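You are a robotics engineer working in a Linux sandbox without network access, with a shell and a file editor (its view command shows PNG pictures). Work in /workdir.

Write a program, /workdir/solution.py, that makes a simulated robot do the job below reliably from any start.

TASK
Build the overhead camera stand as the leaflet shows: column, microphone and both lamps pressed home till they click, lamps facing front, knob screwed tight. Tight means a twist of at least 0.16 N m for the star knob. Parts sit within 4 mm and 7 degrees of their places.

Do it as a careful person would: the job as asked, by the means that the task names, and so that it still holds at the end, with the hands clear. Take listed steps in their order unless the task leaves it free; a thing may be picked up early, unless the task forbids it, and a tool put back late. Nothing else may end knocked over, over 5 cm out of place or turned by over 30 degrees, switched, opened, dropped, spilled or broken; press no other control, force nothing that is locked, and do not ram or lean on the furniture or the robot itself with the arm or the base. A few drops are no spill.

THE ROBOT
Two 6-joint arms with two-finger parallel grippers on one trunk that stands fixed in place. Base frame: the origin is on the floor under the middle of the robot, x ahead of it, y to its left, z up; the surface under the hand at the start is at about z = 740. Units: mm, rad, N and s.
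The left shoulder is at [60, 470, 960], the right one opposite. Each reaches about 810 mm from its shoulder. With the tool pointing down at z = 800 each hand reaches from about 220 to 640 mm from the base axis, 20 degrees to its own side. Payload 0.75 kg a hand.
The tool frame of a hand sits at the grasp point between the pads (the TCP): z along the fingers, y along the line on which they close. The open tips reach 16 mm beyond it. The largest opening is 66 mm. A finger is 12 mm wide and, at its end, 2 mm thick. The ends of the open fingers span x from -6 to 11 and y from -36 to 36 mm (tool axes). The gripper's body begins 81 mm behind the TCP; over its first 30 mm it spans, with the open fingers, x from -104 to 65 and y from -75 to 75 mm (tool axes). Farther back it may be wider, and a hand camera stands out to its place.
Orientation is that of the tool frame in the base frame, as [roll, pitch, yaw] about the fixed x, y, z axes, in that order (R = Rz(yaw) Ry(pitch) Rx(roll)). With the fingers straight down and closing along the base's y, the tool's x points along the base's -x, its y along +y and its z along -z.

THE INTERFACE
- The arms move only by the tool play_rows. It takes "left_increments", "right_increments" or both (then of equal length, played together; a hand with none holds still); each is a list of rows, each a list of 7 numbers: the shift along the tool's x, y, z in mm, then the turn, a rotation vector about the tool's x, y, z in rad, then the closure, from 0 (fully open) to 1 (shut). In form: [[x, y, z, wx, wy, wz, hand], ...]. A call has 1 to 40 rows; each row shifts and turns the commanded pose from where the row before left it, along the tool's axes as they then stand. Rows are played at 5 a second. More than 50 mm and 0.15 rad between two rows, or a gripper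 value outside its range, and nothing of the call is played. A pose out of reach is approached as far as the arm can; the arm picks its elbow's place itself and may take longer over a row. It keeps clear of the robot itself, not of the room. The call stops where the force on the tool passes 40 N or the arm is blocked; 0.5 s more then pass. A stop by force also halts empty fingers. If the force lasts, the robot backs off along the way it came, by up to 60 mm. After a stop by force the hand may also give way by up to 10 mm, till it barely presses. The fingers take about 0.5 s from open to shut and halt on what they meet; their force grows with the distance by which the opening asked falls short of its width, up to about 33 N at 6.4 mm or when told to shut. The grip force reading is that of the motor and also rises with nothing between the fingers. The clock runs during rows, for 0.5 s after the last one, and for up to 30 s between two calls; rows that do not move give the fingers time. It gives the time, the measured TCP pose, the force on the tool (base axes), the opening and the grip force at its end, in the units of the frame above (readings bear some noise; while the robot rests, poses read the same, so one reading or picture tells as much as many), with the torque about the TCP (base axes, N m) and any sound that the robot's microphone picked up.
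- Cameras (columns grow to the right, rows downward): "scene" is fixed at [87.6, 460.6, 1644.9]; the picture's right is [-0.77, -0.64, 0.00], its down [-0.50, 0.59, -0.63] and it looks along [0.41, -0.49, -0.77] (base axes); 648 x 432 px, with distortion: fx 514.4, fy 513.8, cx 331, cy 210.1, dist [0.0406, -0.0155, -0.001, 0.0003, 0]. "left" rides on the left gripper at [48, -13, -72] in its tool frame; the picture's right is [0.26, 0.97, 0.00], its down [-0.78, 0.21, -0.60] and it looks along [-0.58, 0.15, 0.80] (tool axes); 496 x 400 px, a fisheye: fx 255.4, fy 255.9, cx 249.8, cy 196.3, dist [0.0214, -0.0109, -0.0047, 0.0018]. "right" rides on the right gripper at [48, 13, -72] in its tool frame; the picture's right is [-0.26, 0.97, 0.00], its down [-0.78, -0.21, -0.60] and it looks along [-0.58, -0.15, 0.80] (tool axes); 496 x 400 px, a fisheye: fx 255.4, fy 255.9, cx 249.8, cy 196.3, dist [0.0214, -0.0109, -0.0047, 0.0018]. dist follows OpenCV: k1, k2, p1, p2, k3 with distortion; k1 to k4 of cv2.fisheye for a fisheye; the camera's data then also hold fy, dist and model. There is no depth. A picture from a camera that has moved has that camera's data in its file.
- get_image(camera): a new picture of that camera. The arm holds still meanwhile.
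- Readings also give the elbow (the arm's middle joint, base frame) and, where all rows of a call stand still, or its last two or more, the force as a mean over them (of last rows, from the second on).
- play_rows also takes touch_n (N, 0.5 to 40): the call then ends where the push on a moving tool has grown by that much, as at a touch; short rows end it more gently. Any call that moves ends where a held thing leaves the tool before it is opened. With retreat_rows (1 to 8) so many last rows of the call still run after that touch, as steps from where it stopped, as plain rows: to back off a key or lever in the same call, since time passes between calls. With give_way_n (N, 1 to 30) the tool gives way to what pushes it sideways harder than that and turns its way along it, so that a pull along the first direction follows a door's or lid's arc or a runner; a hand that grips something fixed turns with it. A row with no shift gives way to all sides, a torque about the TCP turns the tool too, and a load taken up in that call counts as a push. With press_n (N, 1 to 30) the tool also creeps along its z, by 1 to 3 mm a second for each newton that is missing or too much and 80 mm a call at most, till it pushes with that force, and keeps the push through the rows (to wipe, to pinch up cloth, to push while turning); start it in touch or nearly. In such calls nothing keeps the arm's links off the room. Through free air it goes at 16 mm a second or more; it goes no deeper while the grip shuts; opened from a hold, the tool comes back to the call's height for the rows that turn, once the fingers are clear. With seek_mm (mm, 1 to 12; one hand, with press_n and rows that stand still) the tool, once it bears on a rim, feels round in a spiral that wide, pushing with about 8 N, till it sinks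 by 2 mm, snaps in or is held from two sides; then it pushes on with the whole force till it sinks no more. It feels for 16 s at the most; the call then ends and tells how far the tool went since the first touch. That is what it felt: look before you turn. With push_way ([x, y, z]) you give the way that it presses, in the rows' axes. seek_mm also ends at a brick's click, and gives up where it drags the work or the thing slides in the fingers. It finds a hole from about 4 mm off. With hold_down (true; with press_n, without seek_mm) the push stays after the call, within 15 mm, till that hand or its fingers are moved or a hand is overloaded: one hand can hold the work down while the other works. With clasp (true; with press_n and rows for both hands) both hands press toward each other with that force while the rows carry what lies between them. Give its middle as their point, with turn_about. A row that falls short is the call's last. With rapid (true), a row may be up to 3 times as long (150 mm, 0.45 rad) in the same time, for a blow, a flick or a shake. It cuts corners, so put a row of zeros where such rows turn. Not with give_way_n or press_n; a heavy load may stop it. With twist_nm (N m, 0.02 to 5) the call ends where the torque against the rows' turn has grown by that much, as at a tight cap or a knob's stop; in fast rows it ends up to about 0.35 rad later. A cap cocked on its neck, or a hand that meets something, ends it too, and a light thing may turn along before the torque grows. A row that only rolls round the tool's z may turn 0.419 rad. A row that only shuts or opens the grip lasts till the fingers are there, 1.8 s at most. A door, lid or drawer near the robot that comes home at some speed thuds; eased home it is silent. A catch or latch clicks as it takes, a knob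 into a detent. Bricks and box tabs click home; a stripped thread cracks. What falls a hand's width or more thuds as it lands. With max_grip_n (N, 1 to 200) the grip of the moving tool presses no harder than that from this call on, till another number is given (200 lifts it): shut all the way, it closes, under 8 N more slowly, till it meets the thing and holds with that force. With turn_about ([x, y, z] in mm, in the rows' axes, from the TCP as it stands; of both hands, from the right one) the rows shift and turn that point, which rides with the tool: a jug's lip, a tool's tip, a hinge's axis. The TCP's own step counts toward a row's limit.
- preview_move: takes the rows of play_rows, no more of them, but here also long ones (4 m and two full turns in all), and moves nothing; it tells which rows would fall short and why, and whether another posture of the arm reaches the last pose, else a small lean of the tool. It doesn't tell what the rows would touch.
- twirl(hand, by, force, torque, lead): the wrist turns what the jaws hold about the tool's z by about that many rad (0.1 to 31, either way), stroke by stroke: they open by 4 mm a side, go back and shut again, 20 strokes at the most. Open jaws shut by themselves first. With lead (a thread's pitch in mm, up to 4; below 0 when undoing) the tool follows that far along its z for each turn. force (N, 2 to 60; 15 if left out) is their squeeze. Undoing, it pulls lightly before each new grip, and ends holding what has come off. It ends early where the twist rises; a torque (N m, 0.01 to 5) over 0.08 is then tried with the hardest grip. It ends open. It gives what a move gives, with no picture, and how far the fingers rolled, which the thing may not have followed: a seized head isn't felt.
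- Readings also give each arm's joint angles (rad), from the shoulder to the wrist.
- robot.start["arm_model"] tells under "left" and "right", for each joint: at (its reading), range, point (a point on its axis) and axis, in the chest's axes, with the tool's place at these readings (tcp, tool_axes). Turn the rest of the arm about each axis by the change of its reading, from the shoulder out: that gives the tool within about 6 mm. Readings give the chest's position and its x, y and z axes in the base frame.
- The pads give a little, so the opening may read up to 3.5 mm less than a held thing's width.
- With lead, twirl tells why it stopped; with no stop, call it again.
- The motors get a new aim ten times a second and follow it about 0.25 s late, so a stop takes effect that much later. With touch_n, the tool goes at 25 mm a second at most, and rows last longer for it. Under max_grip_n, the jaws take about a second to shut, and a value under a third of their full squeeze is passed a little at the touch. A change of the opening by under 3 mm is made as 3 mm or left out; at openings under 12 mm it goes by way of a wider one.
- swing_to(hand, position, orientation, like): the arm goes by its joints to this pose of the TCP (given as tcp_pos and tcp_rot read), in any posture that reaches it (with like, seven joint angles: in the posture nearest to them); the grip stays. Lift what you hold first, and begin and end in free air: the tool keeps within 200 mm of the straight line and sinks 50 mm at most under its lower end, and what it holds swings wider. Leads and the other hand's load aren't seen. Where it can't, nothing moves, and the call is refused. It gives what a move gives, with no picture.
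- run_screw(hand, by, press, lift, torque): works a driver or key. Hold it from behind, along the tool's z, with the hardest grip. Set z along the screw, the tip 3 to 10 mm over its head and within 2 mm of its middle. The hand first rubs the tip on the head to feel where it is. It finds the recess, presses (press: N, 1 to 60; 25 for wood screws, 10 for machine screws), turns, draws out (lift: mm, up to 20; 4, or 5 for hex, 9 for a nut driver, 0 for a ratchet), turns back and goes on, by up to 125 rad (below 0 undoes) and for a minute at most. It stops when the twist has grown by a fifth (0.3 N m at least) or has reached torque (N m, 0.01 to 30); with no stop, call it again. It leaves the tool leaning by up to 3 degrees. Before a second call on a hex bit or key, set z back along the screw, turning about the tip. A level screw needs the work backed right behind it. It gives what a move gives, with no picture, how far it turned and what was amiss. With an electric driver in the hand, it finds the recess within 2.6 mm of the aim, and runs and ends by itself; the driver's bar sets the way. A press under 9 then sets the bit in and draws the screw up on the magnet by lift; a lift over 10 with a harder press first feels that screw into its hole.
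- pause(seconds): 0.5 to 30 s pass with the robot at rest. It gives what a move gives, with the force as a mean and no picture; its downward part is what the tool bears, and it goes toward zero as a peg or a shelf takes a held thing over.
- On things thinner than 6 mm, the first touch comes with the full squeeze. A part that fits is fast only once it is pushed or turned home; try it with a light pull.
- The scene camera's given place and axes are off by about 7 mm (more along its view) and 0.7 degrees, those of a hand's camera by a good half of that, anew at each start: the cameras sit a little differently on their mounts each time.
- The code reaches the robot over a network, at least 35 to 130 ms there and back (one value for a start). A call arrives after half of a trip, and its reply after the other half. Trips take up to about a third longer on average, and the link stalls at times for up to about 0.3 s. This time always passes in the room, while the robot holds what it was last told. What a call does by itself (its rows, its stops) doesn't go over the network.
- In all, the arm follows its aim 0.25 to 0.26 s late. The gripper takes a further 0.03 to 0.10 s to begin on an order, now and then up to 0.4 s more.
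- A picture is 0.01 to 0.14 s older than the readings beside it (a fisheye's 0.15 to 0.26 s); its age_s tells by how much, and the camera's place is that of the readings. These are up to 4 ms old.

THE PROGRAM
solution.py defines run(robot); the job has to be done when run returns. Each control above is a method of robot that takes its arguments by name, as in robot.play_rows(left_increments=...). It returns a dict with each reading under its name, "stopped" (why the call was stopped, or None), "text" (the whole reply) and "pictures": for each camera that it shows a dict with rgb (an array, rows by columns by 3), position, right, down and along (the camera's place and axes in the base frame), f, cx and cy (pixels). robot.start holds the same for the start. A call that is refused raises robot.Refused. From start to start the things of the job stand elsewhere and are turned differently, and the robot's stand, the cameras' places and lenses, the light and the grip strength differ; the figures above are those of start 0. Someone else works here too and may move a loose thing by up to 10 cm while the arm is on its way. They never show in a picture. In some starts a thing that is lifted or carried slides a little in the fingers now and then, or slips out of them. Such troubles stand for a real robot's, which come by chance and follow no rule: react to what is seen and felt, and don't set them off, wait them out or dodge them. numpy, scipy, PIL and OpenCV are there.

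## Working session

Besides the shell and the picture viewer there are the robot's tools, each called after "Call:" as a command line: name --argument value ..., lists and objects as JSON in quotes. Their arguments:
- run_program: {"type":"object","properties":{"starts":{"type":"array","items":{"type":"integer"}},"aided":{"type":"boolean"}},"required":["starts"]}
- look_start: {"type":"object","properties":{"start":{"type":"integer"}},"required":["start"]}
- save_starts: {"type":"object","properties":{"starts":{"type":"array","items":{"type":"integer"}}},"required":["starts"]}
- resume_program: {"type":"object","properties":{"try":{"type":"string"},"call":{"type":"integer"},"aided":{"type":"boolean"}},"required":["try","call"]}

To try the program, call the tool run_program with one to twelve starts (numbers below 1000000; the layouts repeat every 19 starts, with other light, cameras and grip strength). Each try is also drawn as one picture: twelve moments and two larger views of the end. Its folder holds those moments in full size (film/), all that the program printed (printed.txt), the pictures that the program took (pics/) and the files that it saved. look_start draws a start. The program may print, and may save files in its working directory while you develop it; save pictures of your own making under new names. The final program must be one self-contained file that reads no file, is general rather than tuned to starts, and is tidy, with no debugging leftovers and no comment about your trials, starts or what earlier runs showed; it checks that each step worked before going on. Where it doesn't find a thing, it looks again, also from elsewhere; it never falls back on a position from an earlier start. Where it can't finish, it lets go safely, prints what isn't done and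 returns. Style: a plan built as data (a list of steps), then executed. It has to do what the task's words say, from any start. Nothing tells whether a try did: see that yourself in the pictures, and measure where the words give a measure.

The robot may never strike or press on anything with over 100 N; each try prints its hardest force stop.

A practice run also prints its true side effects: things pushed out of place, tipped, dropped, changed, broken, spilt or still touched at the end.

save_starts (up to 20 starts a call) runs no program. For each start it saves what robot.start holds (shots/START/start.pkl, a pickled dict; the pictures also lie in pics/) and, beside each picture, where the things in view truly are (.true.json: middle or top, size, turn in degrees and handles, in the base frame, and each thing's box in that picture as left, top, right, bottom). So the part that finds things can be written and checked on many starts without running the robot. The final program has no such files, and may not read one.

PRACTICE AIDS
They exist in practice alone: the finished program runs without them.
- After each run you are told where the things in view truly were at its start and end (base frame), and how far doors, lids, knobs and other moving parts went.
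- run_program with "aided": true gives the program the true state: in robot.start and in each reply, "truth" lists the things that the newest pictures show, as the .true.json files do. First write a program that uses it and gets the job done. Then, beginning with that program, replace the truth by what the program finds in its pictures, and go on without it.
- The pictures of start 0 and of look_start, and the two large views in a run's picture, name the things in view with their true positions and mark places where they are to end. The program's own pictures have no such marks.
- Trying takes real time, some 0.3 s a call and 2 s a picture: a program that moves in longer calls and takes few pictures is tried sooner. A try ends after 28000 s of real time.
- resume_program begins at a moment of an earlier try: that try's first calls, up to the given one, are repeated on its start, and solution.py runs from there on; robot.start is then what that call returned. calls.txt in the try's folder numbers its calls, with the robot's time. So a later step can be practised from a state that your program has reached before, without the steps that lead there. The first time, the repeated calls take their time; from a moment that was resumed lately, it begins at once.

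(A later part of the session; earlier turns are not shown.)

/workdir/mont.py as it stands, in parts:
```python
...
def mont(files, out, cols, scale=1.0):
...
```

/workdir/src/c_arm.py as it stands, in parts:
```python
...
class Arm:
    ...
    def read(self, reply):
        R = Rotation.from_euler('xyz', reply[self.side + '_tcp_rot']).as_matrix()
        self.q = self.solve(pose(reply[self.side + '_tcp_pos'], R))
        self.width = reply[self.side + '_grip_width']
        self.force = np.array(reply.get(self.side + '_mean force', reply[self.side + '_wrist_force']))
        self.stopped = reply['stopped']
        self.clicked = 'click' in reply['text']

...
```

Call:
run_program --starts '[0,22,4,26,8,28,10,33,17,18]' --aided true

```text
start 0: the program ran to its end; ended at 169 s after 108 calls; force stops 0; side effects: none; picture: runs/008_start0/film.png
truly, at the start (base frame, mm): camera stand base middle [531.0, -23.0, 766.0], turned -69.0 degrees; battery pack middle [289.0, -289.0, 777.0], turned 160.0 degrees; short spacer middle [587.0, 181.0, 769.0], turned -86.0 degrees; lamp bar middle [502.0, 245.0, 779.0], turned -86.0 degrees; long spacer middle [582.0, 250.0, 778.0], turned -86.0 degrees; camera boom middle [471.0, -190.0, 781.0], turned -90.0 degrees; counterweight middle [569.0, -343.0, 770.0], turned 90.0 degrees; small camera middle [390.0, -330.0, 766.0], turned -90.0 degrees; square column middle [577.0, 320.0, 824.0], turned -86.0 degrees; little lamp middle [419.0, 284.0, 776.0], turned -86.0 degrees; little lamp middle [426.0, 194.0, 776.0], turned -86.0 degrees; star knob middle [460.0, -270.0, 771.0], turned -90.0 degrees; microphone middle [470.0, -345.0, 781.0], turned -90.0 degrees; boom parts board middle [465.0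, -270.0, 753.0], turned -90.0 degrees; column parts board middle [497.0, 244.0, 753.0], turned -86.0 degrees; leaflet middle [721.0, -365.0, 873.0], turned -91.0 degrees
truly, at the end (base frame, mm): camera stand base middle [531.0, -23.0, 766.0], turned -69.0 degrees; battery pack middle [289.0, -289.0, 777.0], turned 160.0 degrees; short spacer middle [587.0, 181.0, 769.0], turned -86.0 degrees; lamp bar middle [502.0, 245.0, 779.0], turned -86.0 degrees; long spacer middle [582.0, 250.0, 778.0], turned -86.0 degrees; camera boom middle [471.0, -190.0, 781.0], turned -90.0 degrees; counterweight middle [569.0, -343.0, 770.0], turned 90.0 degrees; small camera middle [390.0, -330.0, 766.0], turned -90.0 degrees; square column middle [577.0, 320.0, 824.0], turned -86.0 degrees; little lamp middle [419.0, 284.0, 776.0], turned -86.0 degrees; little lamp middle [426.0, 194.0, 776.0], turned -86.0 degrees; star knob middle [460.0, -270.0, 771.0], turned -90.0 degrees; microphone middle [470.0, -345.0, 781.0], turned -90.0 degrees; boom parts board middle [465.0, -270.0, 753.0], turned -90.0 degrees; column parts board middle [497.0, 244.0, 753.0], turned -86.0 degrees; leaflet middle [721.0, -365.0, 873.0], turned -91.0 degrees

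start 22: the program ran to its end; ended at 129 s after 86 calls; force stops 0; side effects: none; picture: runs/008_start22/film.png
truly, at the start (base frame, mm): camera stand base middle [503.0, 17.0, 766.0], turned -90.0 degrees; battery pack middle [528.0, -388.0, 777.0], turned 151.0 degrees; short spacer middle [550.0, 210.0, 769.0], turned -90.0 degrees; lamp bar middle [470.0, 280.0, 779.0], turned -90.0 degrees; long spacer middle [623.0, 417.0, 760.0], turned -61.0 degrees; camera boom middle [471.0, -140.0, 781.0], turned -90.0 degrees; counterweight middle [528.0, -293.0, 770.0], turned -63.0 degrees; small camera middle [390.0, -280.0, 766.0], turned -90.0 degrees; square column middle [550.0, 350.0, 824.0], turned -90.0 degrees; little lamp middle [390.0, 325.0, 776.0], turned -90.0 degrees; little lamp middle [390.0, 235.0, 776.0], turned -90.0 degrees; star knob middle [460.0, -220.0, 771.0], turned -90.0 degrees; microphone middle [470.0, -295.0, 781.0], turned -90.0 degrees; boom parts board middle [465.0, -220.0, 753.0], turned -90.0 degrees; column parts board middle [465.0, 280.0, 753.0], turned -90.0 degrees
truly, at the end (base frame, mm): camera stand base middle [503.0, 17.0, 766.0], turned -90.0 degrees; battery pack middle [528.0, -388.0, 777.0], turned 151.0 degrees; short spacer middle [550.0, 210.0, 769.0], turned -90.0 degrees; lamp bar middle [470.0, 280.0, 779.0], turned -90.0 degrees; long spacer middle [623.0, 417.0, 760.0], turned -61.0 degrees; camera boom middle [471.0, -140.0, 781.0], turned -90.0 degrees; counterweight middle [528.0, -293.0, 770.0], turned -63.0 degrees; small camera middle [390.0, -280.0, 766.0], turned -90.0 degrees; square column middle [550.0, 350.0, 824.0], turned -90.0 degrees; little lamp middle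 [390.0, 325.0, 776.0], turned -90.0 degrees; little lamp middle [390.0, 235.0, 776.0], turned -90.0 degrees; star knob middle [460.0, -220.0, 771.0], turned -90.0 degrees; microphone middle [470.0, -295.0, 781.0], turned -90.0 degrees; column parts board middle [465.0, 280.0, 753.0], turned -90.0 degrees; boom parts board middle [465.0, -220.0, 753.0], turned -90.0 degrees; blue drape middle [665.0, 613.0, 758.0], its own corners [[631.0, 626.0, 741.0], [566.0, 553.0, 759.0], [724.0, 601.0, 741.0], [685.0, 697.0, 741.0]], 28% lying open

start 4: the program ran to its end; ended at 114 s after 73 calls; force stops 0; side effects: none; picture: runs/008_start4/film.png
truly, at the start (base frame, mm): camera stand base middle [510.0, -80.0, 766.0], turned -83.0 degrees; battery pack middle [550.0, -390.0, 781.0], turned -90.0 degrees; short spacer middle [568.0, 126.0, 769.0], turned -83.0 degrees; lamp bar middle [481.0, 186.0, 779.0], turned -83.0 degrees; long spacer middle [560.0, 196.0, 778.0], turned -83.0 degrees; camera boom middle [471.0, -240.0, 781.0], turned -90.0 degrees; counterweight middle [514.0, -463.0, 760.0], turned 107.0 degrees; small camera middle [390.0, -380.0, 766.0], turned -90.0 degrees; square column middle [552.0, 265.0, 824.0], turned -83.0 degrees; little lamp middle [396.0, 222.0, 776.0], turned -83.0 degrees; little lamp middle [406.0, 132.0, 776.0], turned -83.0 degrees; star knob middle [460.0, -320.0, 771.0], turned -90.0 degrees; microphone middle [450.0, -364.0, 768.0], turned 173.0 degrees; boom parts board middle [465.0, -320.0, 753.0], turned -90.0 degrees; column parts board middle [476.0, 186.0, 753.0], turned -83.0 degrees; leaflet middle [775.0, -346.0, 873.0], turned -71.0 degrees
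truly, at the end (base frame, mm): camera stand base middle [510.0, -80.0, 766.0], turned -83.0 degrees; battery pack middle [550.0, -390.0, 781.0], turned -90.0 degrees; short spacer middle [568.0, 126.0, 769.0], turned -83.0 degrees; lamp bar middle [481.0, 186.0, 779.0], turned -83.0 degrees; long spacer middle [560.0, 196.0, 778.0], turned -83.0 degrees; camera boom middle [471.0, -240.0, 781.0], turned -90.0 degrees; counterweight middle [514.0, -463.0, 760.0], turned 107.0 degrees; small camera middle [390.0, -380.0, 766.0], turned -90.0 degrees; square column middle [552.0, 265.0, 824.0], turned -83.0 degrees; little lamp middle [396.0, 222.0, 776.0], turned -83.0 degrees; little lamp middle [406.0, 132.0, 776.0], turned -83.0 degrees; star knob middle [460.0, -320.0, 771.0], turned -90.0 degrees; microphone middle [450.0, -364.0, 768.0], turned 173.0 degrees; boom parts board middle [465.0, -320.0, 753.0], turned -90.0 degrees; blue drape middle [665.0, 513.0, 758.0], its own corners [[631.0, 526.0, 741.0], [566.0, 453.0, 759.0], [724.0, 501.0, 741.0], [685.0, 597.0, 741.0]], 28% lying open

start 26: the program ran to its end; ended at 107 s after 71 calls; force stops 0; side effects: none; picture: runs/008_start26/film.png
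truly, at the start (base frame, mm): camera stand base middle [470.0, -139.0, 766.0], turned -83.0 degrees; battery pack middle [500.0, -440.0, 781.0], turned -90.0 degrees; short spacer middle [536.0, 65.0, 769.0], turned -93.0 degrees; lamp bar middle [460.0, 139.0, 779.0], turned -93.0 degrees; long spacer middle [540.0, 135.0, 778.0], turned -93.0 degrees; camera boom middle [421.0, -290.0, 781.0], turned -90.0 degrees; counterweight middle [484.0, -528.0, 757.0], turned 159.0 degrees; small camera middle [340.0, -430.0, 766.0], turned -90.0 degrees; square column middle [543.0, 205.0, 824.0], turned -93.0 degrees; little lamp middle [382.0, 187.0, 776.0], turned -93.0 degrees; little lamp middle [378.0, 97.0, 776.0], turned -93.0 degrees; star knob middle [410.0, -370.0, 771.0], turned -90.0 degrees; microphone middle [419.0, -417.0, 768.0], turned -27.0 degrees; boom parts board middle [415.0, -370.0, 753.0], turned -90.0 degrees; column parts board middle [455.0, 139.0, 753.0], turned -93.0 degrees; leaflet middle [736.0, -398.0, 873.0], turned -70.0 degrees
truly, at the end (base frame, mm): camera stand base middle [470.0, -139.0, 766.0], turned -83.0 degrees; battery pack middle [500.0, -440.0, 781.0], turned -90.0 degrees; short spacer middle [536.0, 65.0, 769.0], turned -93.0 degrees; lamp bar middle [460.0, 139.0, 779.0], turned -93.0 degrees; long spacer middle [540.0, 135.0, 778.0], turned -93.0 degrees; camera boom middle [421.0, -290.0, 781.0], turned -90.0 degrees; counterweight middle [484.0, -528.0, 757.0], turned 159.0 degrees; small camera middle [340.0, -430.0, 766.0], turned -90.0 degrees; square column middle [543.0, 205.0, 824.0], turned -93.0 degrees; little lamp middle [382.0, 187.0, 776.0], turned -93.0 degrees; little lamp middle [378.0, 97.0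, 776.0], turned -93.0 degrees; star knob middle [410.0, -370.0, 771.0], turned -90.0 degrees; microphone middle [419.0, -417.0, 768.0], turned -27.0 degrees; boom parts board middle [415.0, -370.0, 753.0], turned -90.0 degrees; blue drape middle [615.0, 463.0, 758.0], its own corners [[581.0, 476.0, 741.0], [516.0, 403.0, 759.0], [674.0, 451.0, 741.0], [635.0, 547.0, 741.0]], 28% lying open

start 8: the program ran to its end; ended at 123 s after 83 calls; force stops 0; side effects: none; picture: runs/008_start8/film.png
truly, at the start (base frame, mm): camera stand base middle [476.0, 24.0, 766.0], turned -101.0 degrees; battery pack middle [500.0, -290.0, 781.0], turned -90.0 degrees; short spacer middle [535.0, 440.0, 751.0], turned -1.0 degrees; lamp bar middle [461.0, 277.0, 779.0], turned -87.0 degrees; long spacer middle [541.0, 280.0, 778.0], turned -87.0 degrees; camera boom middle [421.0, -140.0, 781.0], turned -90.0 degrees; counterweight middle [358.0, -371.0, 757.0], turned 180.0 degrees; small camera middle [340.0, -280.0, 766.0], turned -90.0 degrees; square column middle [538.0, 350.0, 824.0], turned -87.0 degrees; little lamp middle [379.0, 318.0, 776.0], turned -87.0 degrees; little lamp middle [383.0, 228.0, 776.0], turned -87.0 degrees; star knob middle [410.0, -220.0, 771.0], turned -90.0 degrees; microphone middle [406.0, -283.0, 768.0], turned -139.0 degrees; boom parts board middle [415.0, -220.0, 753.0], turned -90.0 degrees; column parts board middle [456.0, 276.0, 753.0], turned -87.0 degrees; leaflet middle [744.0, -194.0, 873.0], turned -98.0 degrees
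truly, at the end (base frame, mm): camera stand base middle [476.0, 24.0, 766.0], turned -101.0 degrees; battery pack middle [500.0, -290.0, 781.0], turned -90.0 degrees; short spacer middle [535.0, 440.0, 751.0], turned -1.0 degrees; lamp bar middle [461.0, 277.0, 779.0], turned -87.0 degrees; long spacer middle [541.0, 280.0, 778.0], turned -87.0 degrees; camera boom middle [421.0, -140.0, 781.0], turned -90.0 degrees; counterweight middle [358.0, -371.0, 757.0], turned 180.0 degrees; small camera middle [340.0, -280.0, 766.0], turned -90.0 degrees; square column middle [538.0, 350.0, 824.0], turned -87.0 degrees; little lamp middle [379.0, 318.0, 776.0], turned -87.0 degrees; little lamp middle [383.0, 228.0, 776.0], turned -87.0 degrees; star knob middle [410.0, -220.0, 771.0], turned -90.0 degrees; microphone middle [406.0, -283.0, 768.0], turned -139.0 degrees; column parts board middle [456.0, 276.0, 753.0], turned -87.0 degrees; boom parts board middle [415.0, -220.0, 753.0], turned -90.0 degrees; blue drape middle [615.0, 613.0, 758.0], its own corners [[581.0, 626.0, 741.0], [516.0, 553.0, 759.0], [674.0, 601.0, 741.0], [635.0, 697.0, 741.0]], 28% lying open

start 28: the program ran to its end; ended at 117 s after 76 calls; force stops 0; side effects: none; picture: runs/008_start28/film.png
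truly, at the start (base frame, mm): camera stand base middle [443.0, -30.0, 766.0], turned -106.0 degrees; battery pack middle [500.0, -340.0, 781.0], turned -90.0 degrees; short spacer middle [532.0, 185.0, 769.0], turned -81.0 degrees; lamp bar middle [441.0, 241.0, 779.0], turned -81.0 degrees; long spacer middle [520.0, 254.0, 778.0], turned -81.0 degrees; camera boom middle [421.0, -190.0, 781.0], turned -90.0 degrees; counterweight middle [319.0, -412.0, 760.0], turned -55.0 degrees; small camera middle [340.0, -330.0, 766.0], turned -90.0 degrees; square column middle [509.0, 323.0, 824.0], turned -81.0 degrees; little lamp middle [355.0, 273.0, 776.0], turned -81.0 degrees; little lamp middle [370.0, 184.0, 776.0], turned -81.0 degrees; star knob middle [410.0, -270.0, 771.0], turned -90.0 degrees; microphone middle [436.0, -327.0, 768.0], turned -159.0 degrees; boom parts board middle [415.0, -270.0, 753.0], turned -90.0 degrees; column parts board middle [436.0, 240.0, 753.0], turned -81.0 degrees
truly, at the end (base frame, mm): camera stand base middle [443.0, -30.0, 766.0], turned -106.0 degrees; short spacer middle [532.0, 185.0, 769.0], turned -81.0 degrees; lamp bar middle [441.0, 241.0, 779.0], turned -81.0 degrees; long spacer middle [520.0, 254.0, 778.0], turned -81.0 degrees; camera boom middle [421.0, -190.0, 781.0], turned -90.0 degrees; counterweight middle [319.0, -412.0, 760.0], turned -55.0 degrees; small camera middle [340.0, -330.0, 766.0], turned -90.0 degrees; square column middle [509.0, 323.0, 824.0], turned -81.0 degrees; little lamp middle [355.0, 273.0, 776.0], turned -81.0 degrees; little lamp middle [370.0, 184.0, 776.0], turned -81.0 degrees; star knob middle [410.0, -270.0, 771.0], turned -90.0 degrees; microphone middle [436.0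, -327.0, 768.0], turned -159.0 degrees; boom parts board middle [415.0, -270.0, 753.0], turned -90.0 degrees; blue drape middle [614.0, 564.0, 758.0], its own corners [[581.0, 577.0, 741.0], [516.0, 503.0, 759.0], [674.0, 552.0, 741.0], [634.0, 647.0, 741.0]], 28% lying open; column parts board middle [436.0, 240.0, 753.0], turned -81.0 degrees

start 10: the program ran to its end; ended at 122 s after 85 calls; force stops 0; side effects: none; picture: runs/008_start10/film.png
truly, at the start (base frame, mm): camera stand base middle [548.0, -14.0, 766.0], turned -107.0 degrees; battery pack middle [620.0, -436.0, 777.0], turned 171.0 degrees; short spacer middle [647.0, 209.0, 769.0], turned -92.0 degrees; lamp bar middle [570.0, 282.0, 779.0], turned -92.0 degrees; long spacer middle [650.0, 279.0, 778.0], turned -92.0 degrees; camera boom middle [509.0, -190.0, 781.0], turned -90.0 degrees; counterweight middle [342.0, -376.0, 757.0], turned 88.0 degrees; small camera middle [427.0, -329.0, 766.0], turned -90.0 degrees; square column middle [653.0, 349.0, 824.0], turned -92.0 degrees; little lamp middle [492.0, 330.0, 776.0], turned -92.0 degrees; little lamp middle [488.0, 240.0, 776.0], turned -92.0 degrees; star knob middle [497.0, -270.0, 771.0], turned -90.0 degrees; microphone middle [515.0, -333.0, 768.0], turned 163.0 degrees; boom parts board middle [502.0, -270.0, 753.0], turned -90.0 degrees
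truly, at the end (base frame, mm): camera stand base middle [548.0, -14.0, 766.0], turned -107.0 degrees; battery pack middle [620.0, -436.0, 777.0], turned 171.0 degrees; short spacer middle [647.0, 209.0, 769.0], turned -92.0 degrees; lamp bar middle [570.0, 282.0, 779.0], turned -92.0 degrees; long spacer middle [650.0, 279.0, 778.0], turned -92.0 degrees; camera boom middle [509.0, -190.0, 781.0], turned -90.0 degrees; counterweight middle [342.0, -376.0, 757.0], turned 88.0 degrees; small camera middle [427.0, -329.0, 766.0], turned -90.0 degrees; square column middle [653.0, 349.0, 824.0], turned -92.0 degrees; little lamp middle [492.0, 330.0, 776.0], turned -92.0 degrees; little lamp middle [488.0, 240.0, 776.0], turned -92.0 degrees; star knob middle [497.0, -270.0, 771.0], turned -90.0 degrees; boom parts board middle [502.0, -270.0, 753.0], turned -90.0 degrees; column parts board middle [565.0, 282.0, 753.0], turned -92.0 degrees

start 33: the program ran to its end; ended at 114 s after 75 calls; force stops 0; side effects: none; picture: runs/008_start33/film.png
truly, at the start (base frame, mm): camera stand base middle [550.0, -35.0, 766.0], turned -95.0 degrees; battery pack middle [615.0, -437.0, 777.0], turned -51.0 degrees; short spacer middle [642.0, 189.0, 769.0], turned -92.0 degrees; lamp bar middle [563.0, 261.0, 779.0], turned -92.0 degrees; long spacer middle [643.0, 259.0, 778.0], turned -92.0 degrees; camera boom middle [521.0, -190.0, 781.0], turned -90.0 degrees; counterweight middle [603.0, -282.0, 770.0], turned -104.0 degrees; small camera middle [440.0, -330.0, 766.0], turned -90.0 degrees; square column middle [645.0, 329.0, 824.0], turned -92.0 degrees; little lamp middle [485.0, 308.0, 776.0], turned -92.0 degrees; little lamp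 middle [482.0, 218.0, 776.0], turned -92.0 degrees; star knob middle [510.0, -270.0, 771.0], turned -90.0 degrees; microphone middle [524.0, -333.0, 768.0], turned 178.0 degrees; boom parts board middle [515.0, -270.0, 753.0], turned -90.0 degrees
truly, at the end (base frame, mm): camera stand base middle [550.0, -35.0, 766.0], turned -95.0 degrees; battery pack middle [615.0, -437.0, 777.0], turned -51.0 degrees; short spacer middle [642.0, 189.0, 769.0], turned -92.0 degrees; lamp bar middle [563.0, 261.0, 779.0], turned -92.0 degrees; long spacer middle [643.0, 259.0, 778.0], turned -92.0 degrees; camera boom middle [521.0, -190.0, 781.0], turned -90.0 degrees; counterweight middle [603.0, -282.0, 770.0], turned -104.0 degrees; small camera middle [440.0, -330.0, 766.0], turned -90.0 degrees; square column middle [645.0, 329.0, 824.0], turned -92.0 degrees; little lamp middle [485.0, 308.0, 776.0], turned -92.0 degrees; little lamp middle [482.0, 218.0, 776.0], turned -92.0 degrees; star knob middle [510.0, -270.0, 771.0], turned -90.0 degrees; microphone middle [524.0, -333.0, 768.0], turned 178.0 degrees; boom parts board middle [515.0, -270.0, 753.0], turned -90.0 degrees; column parts board middle [558.0, 261.0, 753.0], turned -92.0 degrees

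start 17: the program ran to its end; ended at 125 s after 86 calls; force stops 0; side effects: none; picture: runs/008_start17/film.png
truly, at the start (base frame, mm): camera stand base middle [449.0, 20.0, 766.0], turned -81.0 degrees; battery pack middle [500.0, -290.0, 781.0], turned -90.0 degrees; short spacer middle [517.0, 247.0, 769.0], turned -85.0 degrees; lamp bar middle [431.0, 310.0, 779.0], turned -85.0 degrees; long spacer middle [511.0, 317.0, 778.0], turned -85.0 degrees; camera boom middle [421.0, -140.0, 781.0], turned -90.0 degrees; counterweight middle [500.0, -220.0, 770.0], turned -90.0 degrees; small camera middle [340.0, -280.0, 766.0], turned -90.0 degrees; square column middle [504.0, 387.0, 824.0], turned -85.0 degrees; little lamp middle [347.0, 347.0, 776.0], turned -85.0 degrees; little lamp middle [356.0, 258.0, 776.0], turned -85.0 degrees; star knob middle [429.0, -230.0, 771.0], turned 171.0 degrees; microphone middle [401.0, -285.0, 768.0], turned -27.0 degrees; column parts board middle [426.0, 309.0, 753.0], turned -85.0 degrees; boom parts board middle [415.0, -220.0, 753.0], turned -90.0 degrees
truly, at the end (base frame, mm): camera stand base middle [449.0, 20.0, 766.0], turned -81.0 degrees; battery pack middle [500.0, -290.0, 781.0], turned -90.0 degrees; short spacer middle [517.0, 247.0, 769.0], turned -85.0 degrees; lamp bar middle [431.0, 310.0, 779.0], turned -85.0 degrees; long spacer middle [511.0, 317.0, 778.0], turned -85.0 degrees; camera boom middle [421.0, -140.0, 781.0], turned -90.0 degrees; counterweight middle [500.0, -220.0, 770.0], turned -90.0 degrees; small camera middle [340.0, -280.0, 766.0], turned -90.0 degrees; square column middle [504.0, 387.0, 824.0], turned -85.0 degrees; little lamp middle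 [347.0, 347.0, 776.0], turned -85.0 degrees; little lamp middle [356.0, 258.0, 776.0], turned -85.0 degrees; star knob middle [429.0, -230.0, 771.0], turned 171.0 degrees; microphone middle [401.0, -285.0, 768.0], turned -27.0 degrees; column parts board middle [426.0, 309.0, 753.0], turned -85.0 degrees; boom parts board middle [415.0, -220.0, 753.0], turned -90.0 degrees; blue drape middle [615.0, 613.0, 758.0], its own corners [[581.0, 626.0, 741.0], [516.0, 553.0, 759.0], [674.0, 601.0, 741.0], [635.0, 697.0, 741.0]], 28% lying open

start 18: the program ran to its end; ended at 125 s after 83 calls; force stops 0; side effects: none; picture: runs/008_start18/film.png
truly, at the start (base frame, mm): camera stand base middle [524.0, 15.0, 766.0], turned -94.0 degrees; battery pack middle [394.0, -402.0, 751.0], turned -178.0 degrees; short spacer middle [625.0, 398.0, 751.0], turned 123.0 degrees; lamp bar middle [470.0, 280.0, 779.0], turned -90.0 degrees; long spacer middle [550.0, 280.0, 778.0], turned -90.0 degrees; camera boom middle [471.0, -140.0, 781.0], turned -90.0 degrees; counterweight middle [521.0, -308.0, 770.0], turned 122.0 degrees; small camera middle [390.0, -280.0, 766.0], turned -90.0 degrees; square column middle [550.0, 350.0, 824.0], turned -90.0 degrees; little lamp middle [390.0, 325.0, 776.0], turned -90.0 degrees; little lamp middle [390.0, 235.0, 776.0], turned -90.0 degrees; star knob middle [460.0, -220.0, 771.0], turned -90.0 degrees; microphone middle [470.0, -295.0, 781.0], turned -90.0 degrees; column parts board middle [465.0, 280.0, 753.0], turned -90.0 degrees; boom parts board middle [465.0, -220.0, 753.0], turned -90.0 degrees
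truly, at the end (base frame, mm): camera stand base middle [524.0, 15.0, 766.0], turned -94.0 degrees; battery pack middle [394.0, -402.0, 751.0], turned -178.0 degrees; short spacer middle [625.0, 398.0, 751.0], turned 123.0 degrees; lamp bar middle [470.0, 280.0, 779.0], turned -90.0 degrees; long spacer middle [550.0, 280.0, 778.0], turned -90.0 degrees; camera boom middle [471.0, -140.0, 781.0], turned -90.0 degrees; counterweight middle [521.0, -308.0, 770.0], turned 122.0 degrees; small camera middle [390.0, -280.0, 766.0], turned -90.0 degrees; square column middle [550.0, 350.0, 824.0], turned -90.0 degrees; little lamp middle [390.0, 325.0, 776.0], turned -90.0 degrees; little lamp middle [390.0, 235.0, 776.0], turned -90.0 degrees; star knob middle [460.0, -220.0, 771.0], turned -90.0 degrees; microphone middle [470.0, -295.0, 781.0], turned -90.0 degrees; column parts board middle [465.0, 280.0, 753.0], turned -90.0 degrees; boom parts board middle [465.0, -220.0, 753.0], turned -90.0 degrees; blue drape middle [665.0, 613.0, 758.0], its own corners [[631.0, 626.0, 741.0], [566.0, 553.0, 759.0], [724.0, 601.0, 741.0], [685.0, 697.0, 741.0]], 28% lying open
```

```bash
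cd /workdir; cat runs/008_start22/notes.txt | cut -c1-200; cat > exp/lib.py <<'E'
import sys,pickle,json,glob,time
sys.path.insert(0,'/workdir'); from mont import mont
def load(path):
    L=[]
    with open(path if path.endswith('.pk') else f'/workdir/runs/{path}/log.pk','rb') as f:
        while True:
            try: L.append(pickle.load(f))
            except EOFError: return L
def src(*names):
    return '\n'.join(open(f'/workdir/src/{n}.py').read() for n in names)
E
cd exp; python3 -c "
from lib import *
import cv2,numpy as np
L=load('008_start0'); P=[o['pictures'][k['camera']]['rgb'][...,::-1] for n,k,o in L if n=='get_image'][-8:]
mont([cv2.rotate((255*(p/255.)**.6).astype(np.uint8),cv2.ROTATE_180) for p in P[::2]],'../tmp/a.png',2,1.7)"
```

```text
[4 8s] left [0.6 0.3 1.2] [ 0.1  0.3 -0.1] [-14.9   -8.24  -6.05  17.46   3.56 -17.79] [ 3.77 25.25 11.37 10.5   6.83  5.58]
[9 17s] right [ 0.9 -0.1 -2. ] [0.6 0.6 0.7] [ 18.49  -1.46  -3.23 -22.64   0.31  27.4 ] [ 7.16 25.47 12.98  8.15  7.36 11.26]
[12 22s] left [-0.   2.9 -0.3] [ 0.1 -0.3 -0.9] [ -8.2  -11.64  -1.99  15.64  -0.51  -6.13] [ 3.6  26.42  7.    8.66  5.5   5.5 ]
[16 27s] left [ 0.9  1.1 -3.6] [ 0.1 -0.2  0.6] [-4.23 -5.18  3.43 13.42 -5.31 -1.37] [ 3.5  26.42  8.76  8.66  7.35  7.63]
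[22 35s] left [-1.6 -0.6 -1.2] [1.  1.  0.9] [ -2.04 -13.65   7.06   4.31  -4.08  -1.73] [ 5.02 29.7   7.    3.5   5.5   6.79]
[31 48s] left [1.23 0.92 1.6 ] [-0.07  0.82 -0.7 ] [-2.66 -9.21 -3.81 16.25 -1.73 -8.4 ] [ 7.02 32.23 10.93  4.52  5.5   5.5 ]
[37 57s] left [-1.5   0.28 -0.87] [-0.7   1.08 -0.97] [-2.08 -8.93  1.09 12.18  0.03 -6.11] [ 4.64 33.35 10.47  3.5   5.5   6.71]
[42 64s] left [-1.1  -1.39  0.  ] [ 0.3   0.51 -0.1 ] [ -3.25 -16.35   5.42   6.49  -6.16  -3.71] [ 4.64 36.47 10.13  5.12  6.41  5.5 ]
[46 71s] left [ 3.7  0.4 -1.1] [-0.1  0.   0.4] [-11.89  -3.27  -6.92  20.38  -1.16 -15.26] [ 5.42 33.53 13.11  6.07  6.41  8.11]
[48 75s] right [ 1.1 -3.1  1.6] [-0.5  0.3  0.1] [  5.41  -3.89  -4.73 -12.46  -0.07   9.04] [ 6.47 26.87 12.98  8.15  7.36  7.43]
[54 82s] right [ 1.1 -0.6 -1. ] [-0.2  1.1  1.6] [  3.39  -4.72  -9.75 -11.74   0.79   2.07] [ 4.87 29.88 11.65  8.15  7.36  5.5 ]
[60 90s] right [-2.3 -0.1 -3.3] [-0.5  0.   1. ] [ 1.43 -8.45 -3.12 -1.65  0.93 -0.39] [ 5.2  34.59  8.17  3.5   6.32  7.22]
[69 104s] right [ 0.38 -1.43 -2.41] [ 0.18 -0.53 -0.61] [  1.58  -5.19  -3.27 -11.63  -3.07  12.01] [ 5.2  34.59 11.08  3.52 11.94  9.18]
[74 112s] right [-2.13 -0.17  0.09] [ 0.17  0.53 -0.11] [ 1.48 -1.21 -7.86 -8.26  0.26 -0.02] [ 5.17 36.15 11.73  3.5   6.41  9.18]
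[80 119s] right [-1.17 -0.19  1.11] [ 0.53 -0.09  0.11] [ 1.55 -9.1   3.39 -5.42 -6.18 -0.92] [ 4.56 42.75 10.66  4.19  6.46  8.87]
[86 129s] right [ 0.3  0.4 -2.5] [-0.2  0.7 -0.3] [ 16.55  -0.1   -6.09 -18.19   1.62  20.11] [ 5.33 24.6  15.05  3.5   8.41  7.23]
```

View /workdir/tmp/a.png

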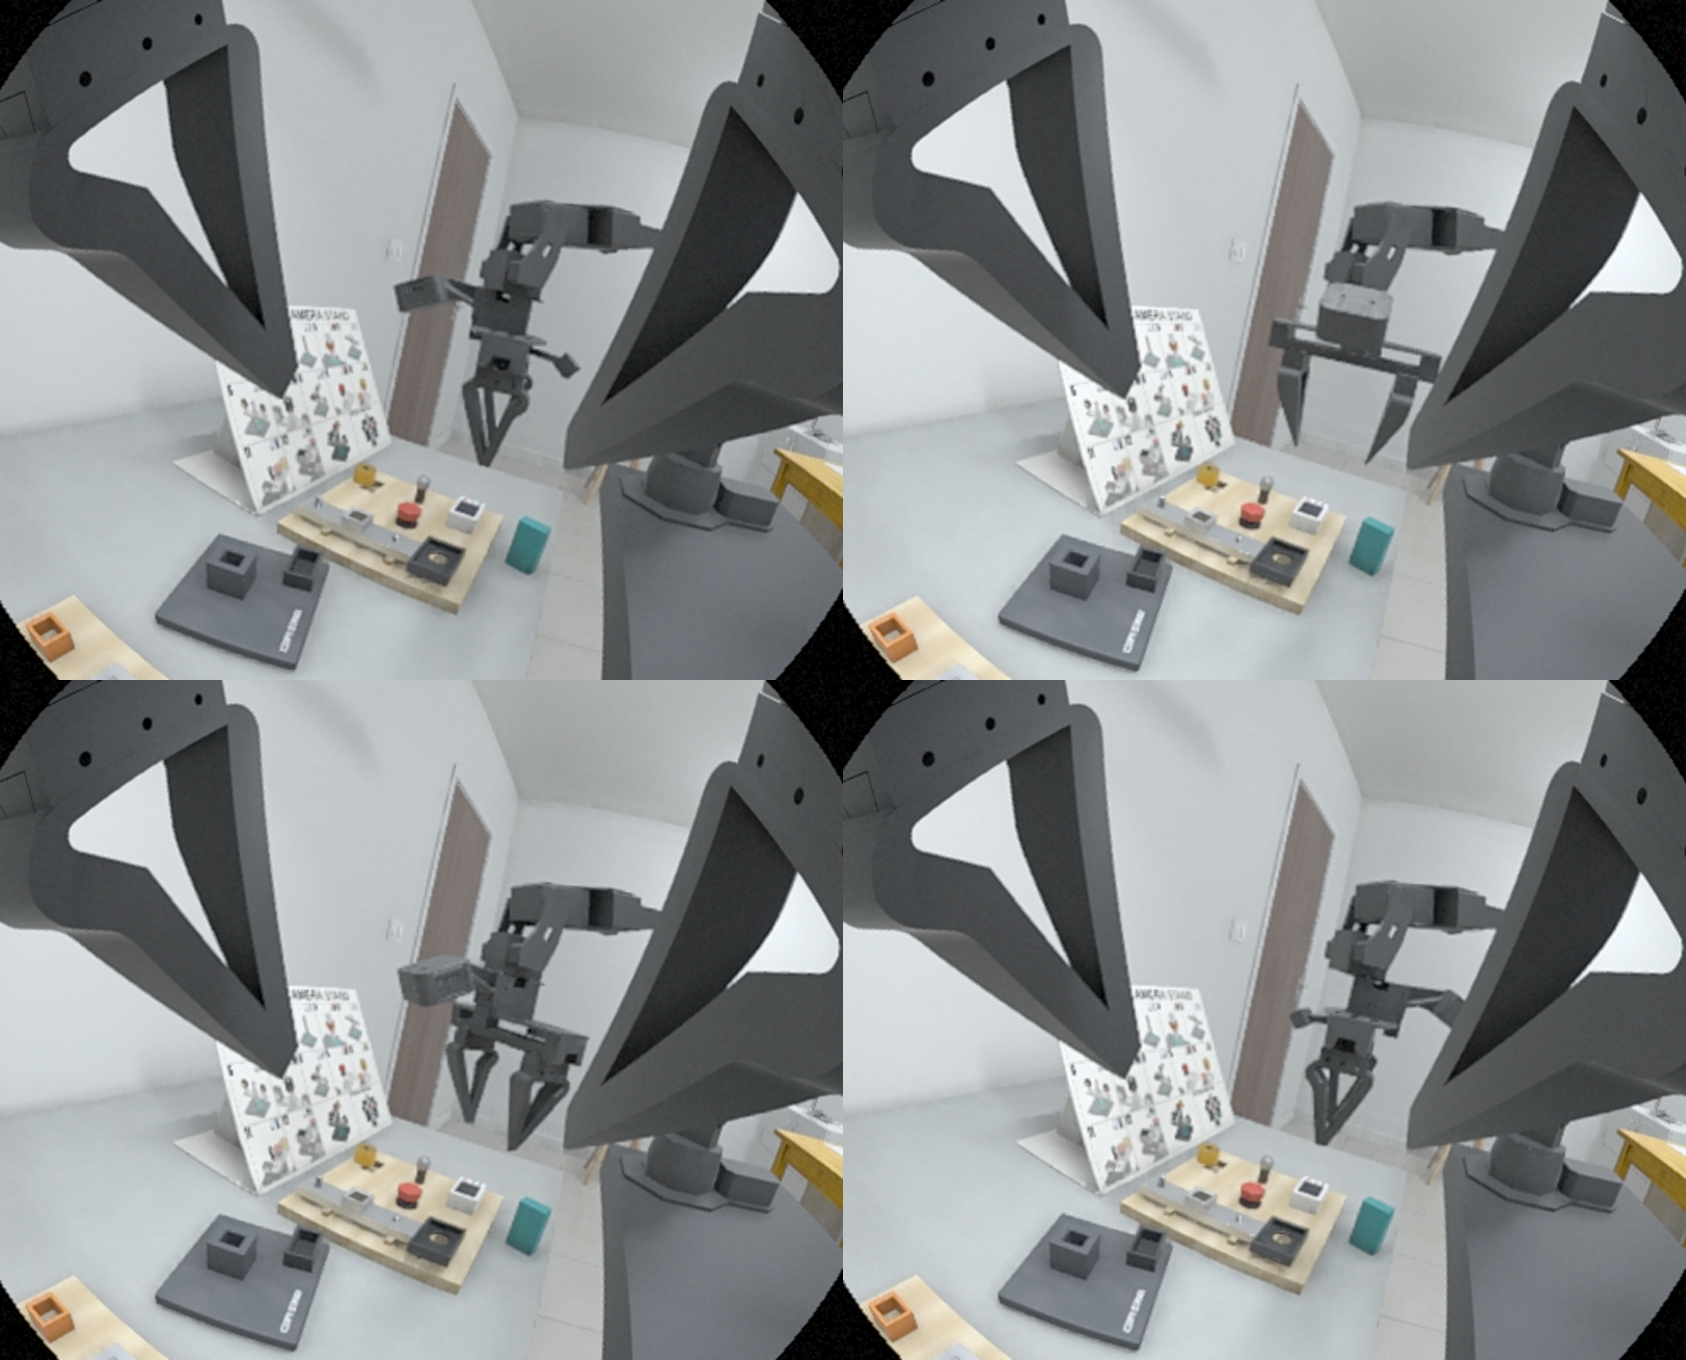

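```bash
cd /workdir/exp; python3 -c "
from lib import *
import cv2,numpy as np
ims=[]
for s,idx in ((22,(0,1,2,5)),(26,(7,8,9,12)),(10,(1,4,8,11)),(18,(2,6,7,12))):
    L=load(f'008_start{s}'); P=[o['pictures'][k['camera']]['rgb'][...,::-1] for n,k,o in L if n=='get_image']
    ims+=[cv2.rotate(P[min(i,len(P)-1)],cv2.ROTATE_180) for i in idx]
mont(ims,'../tmp/a.png',4,.95)"
```

```text
(no output)
```

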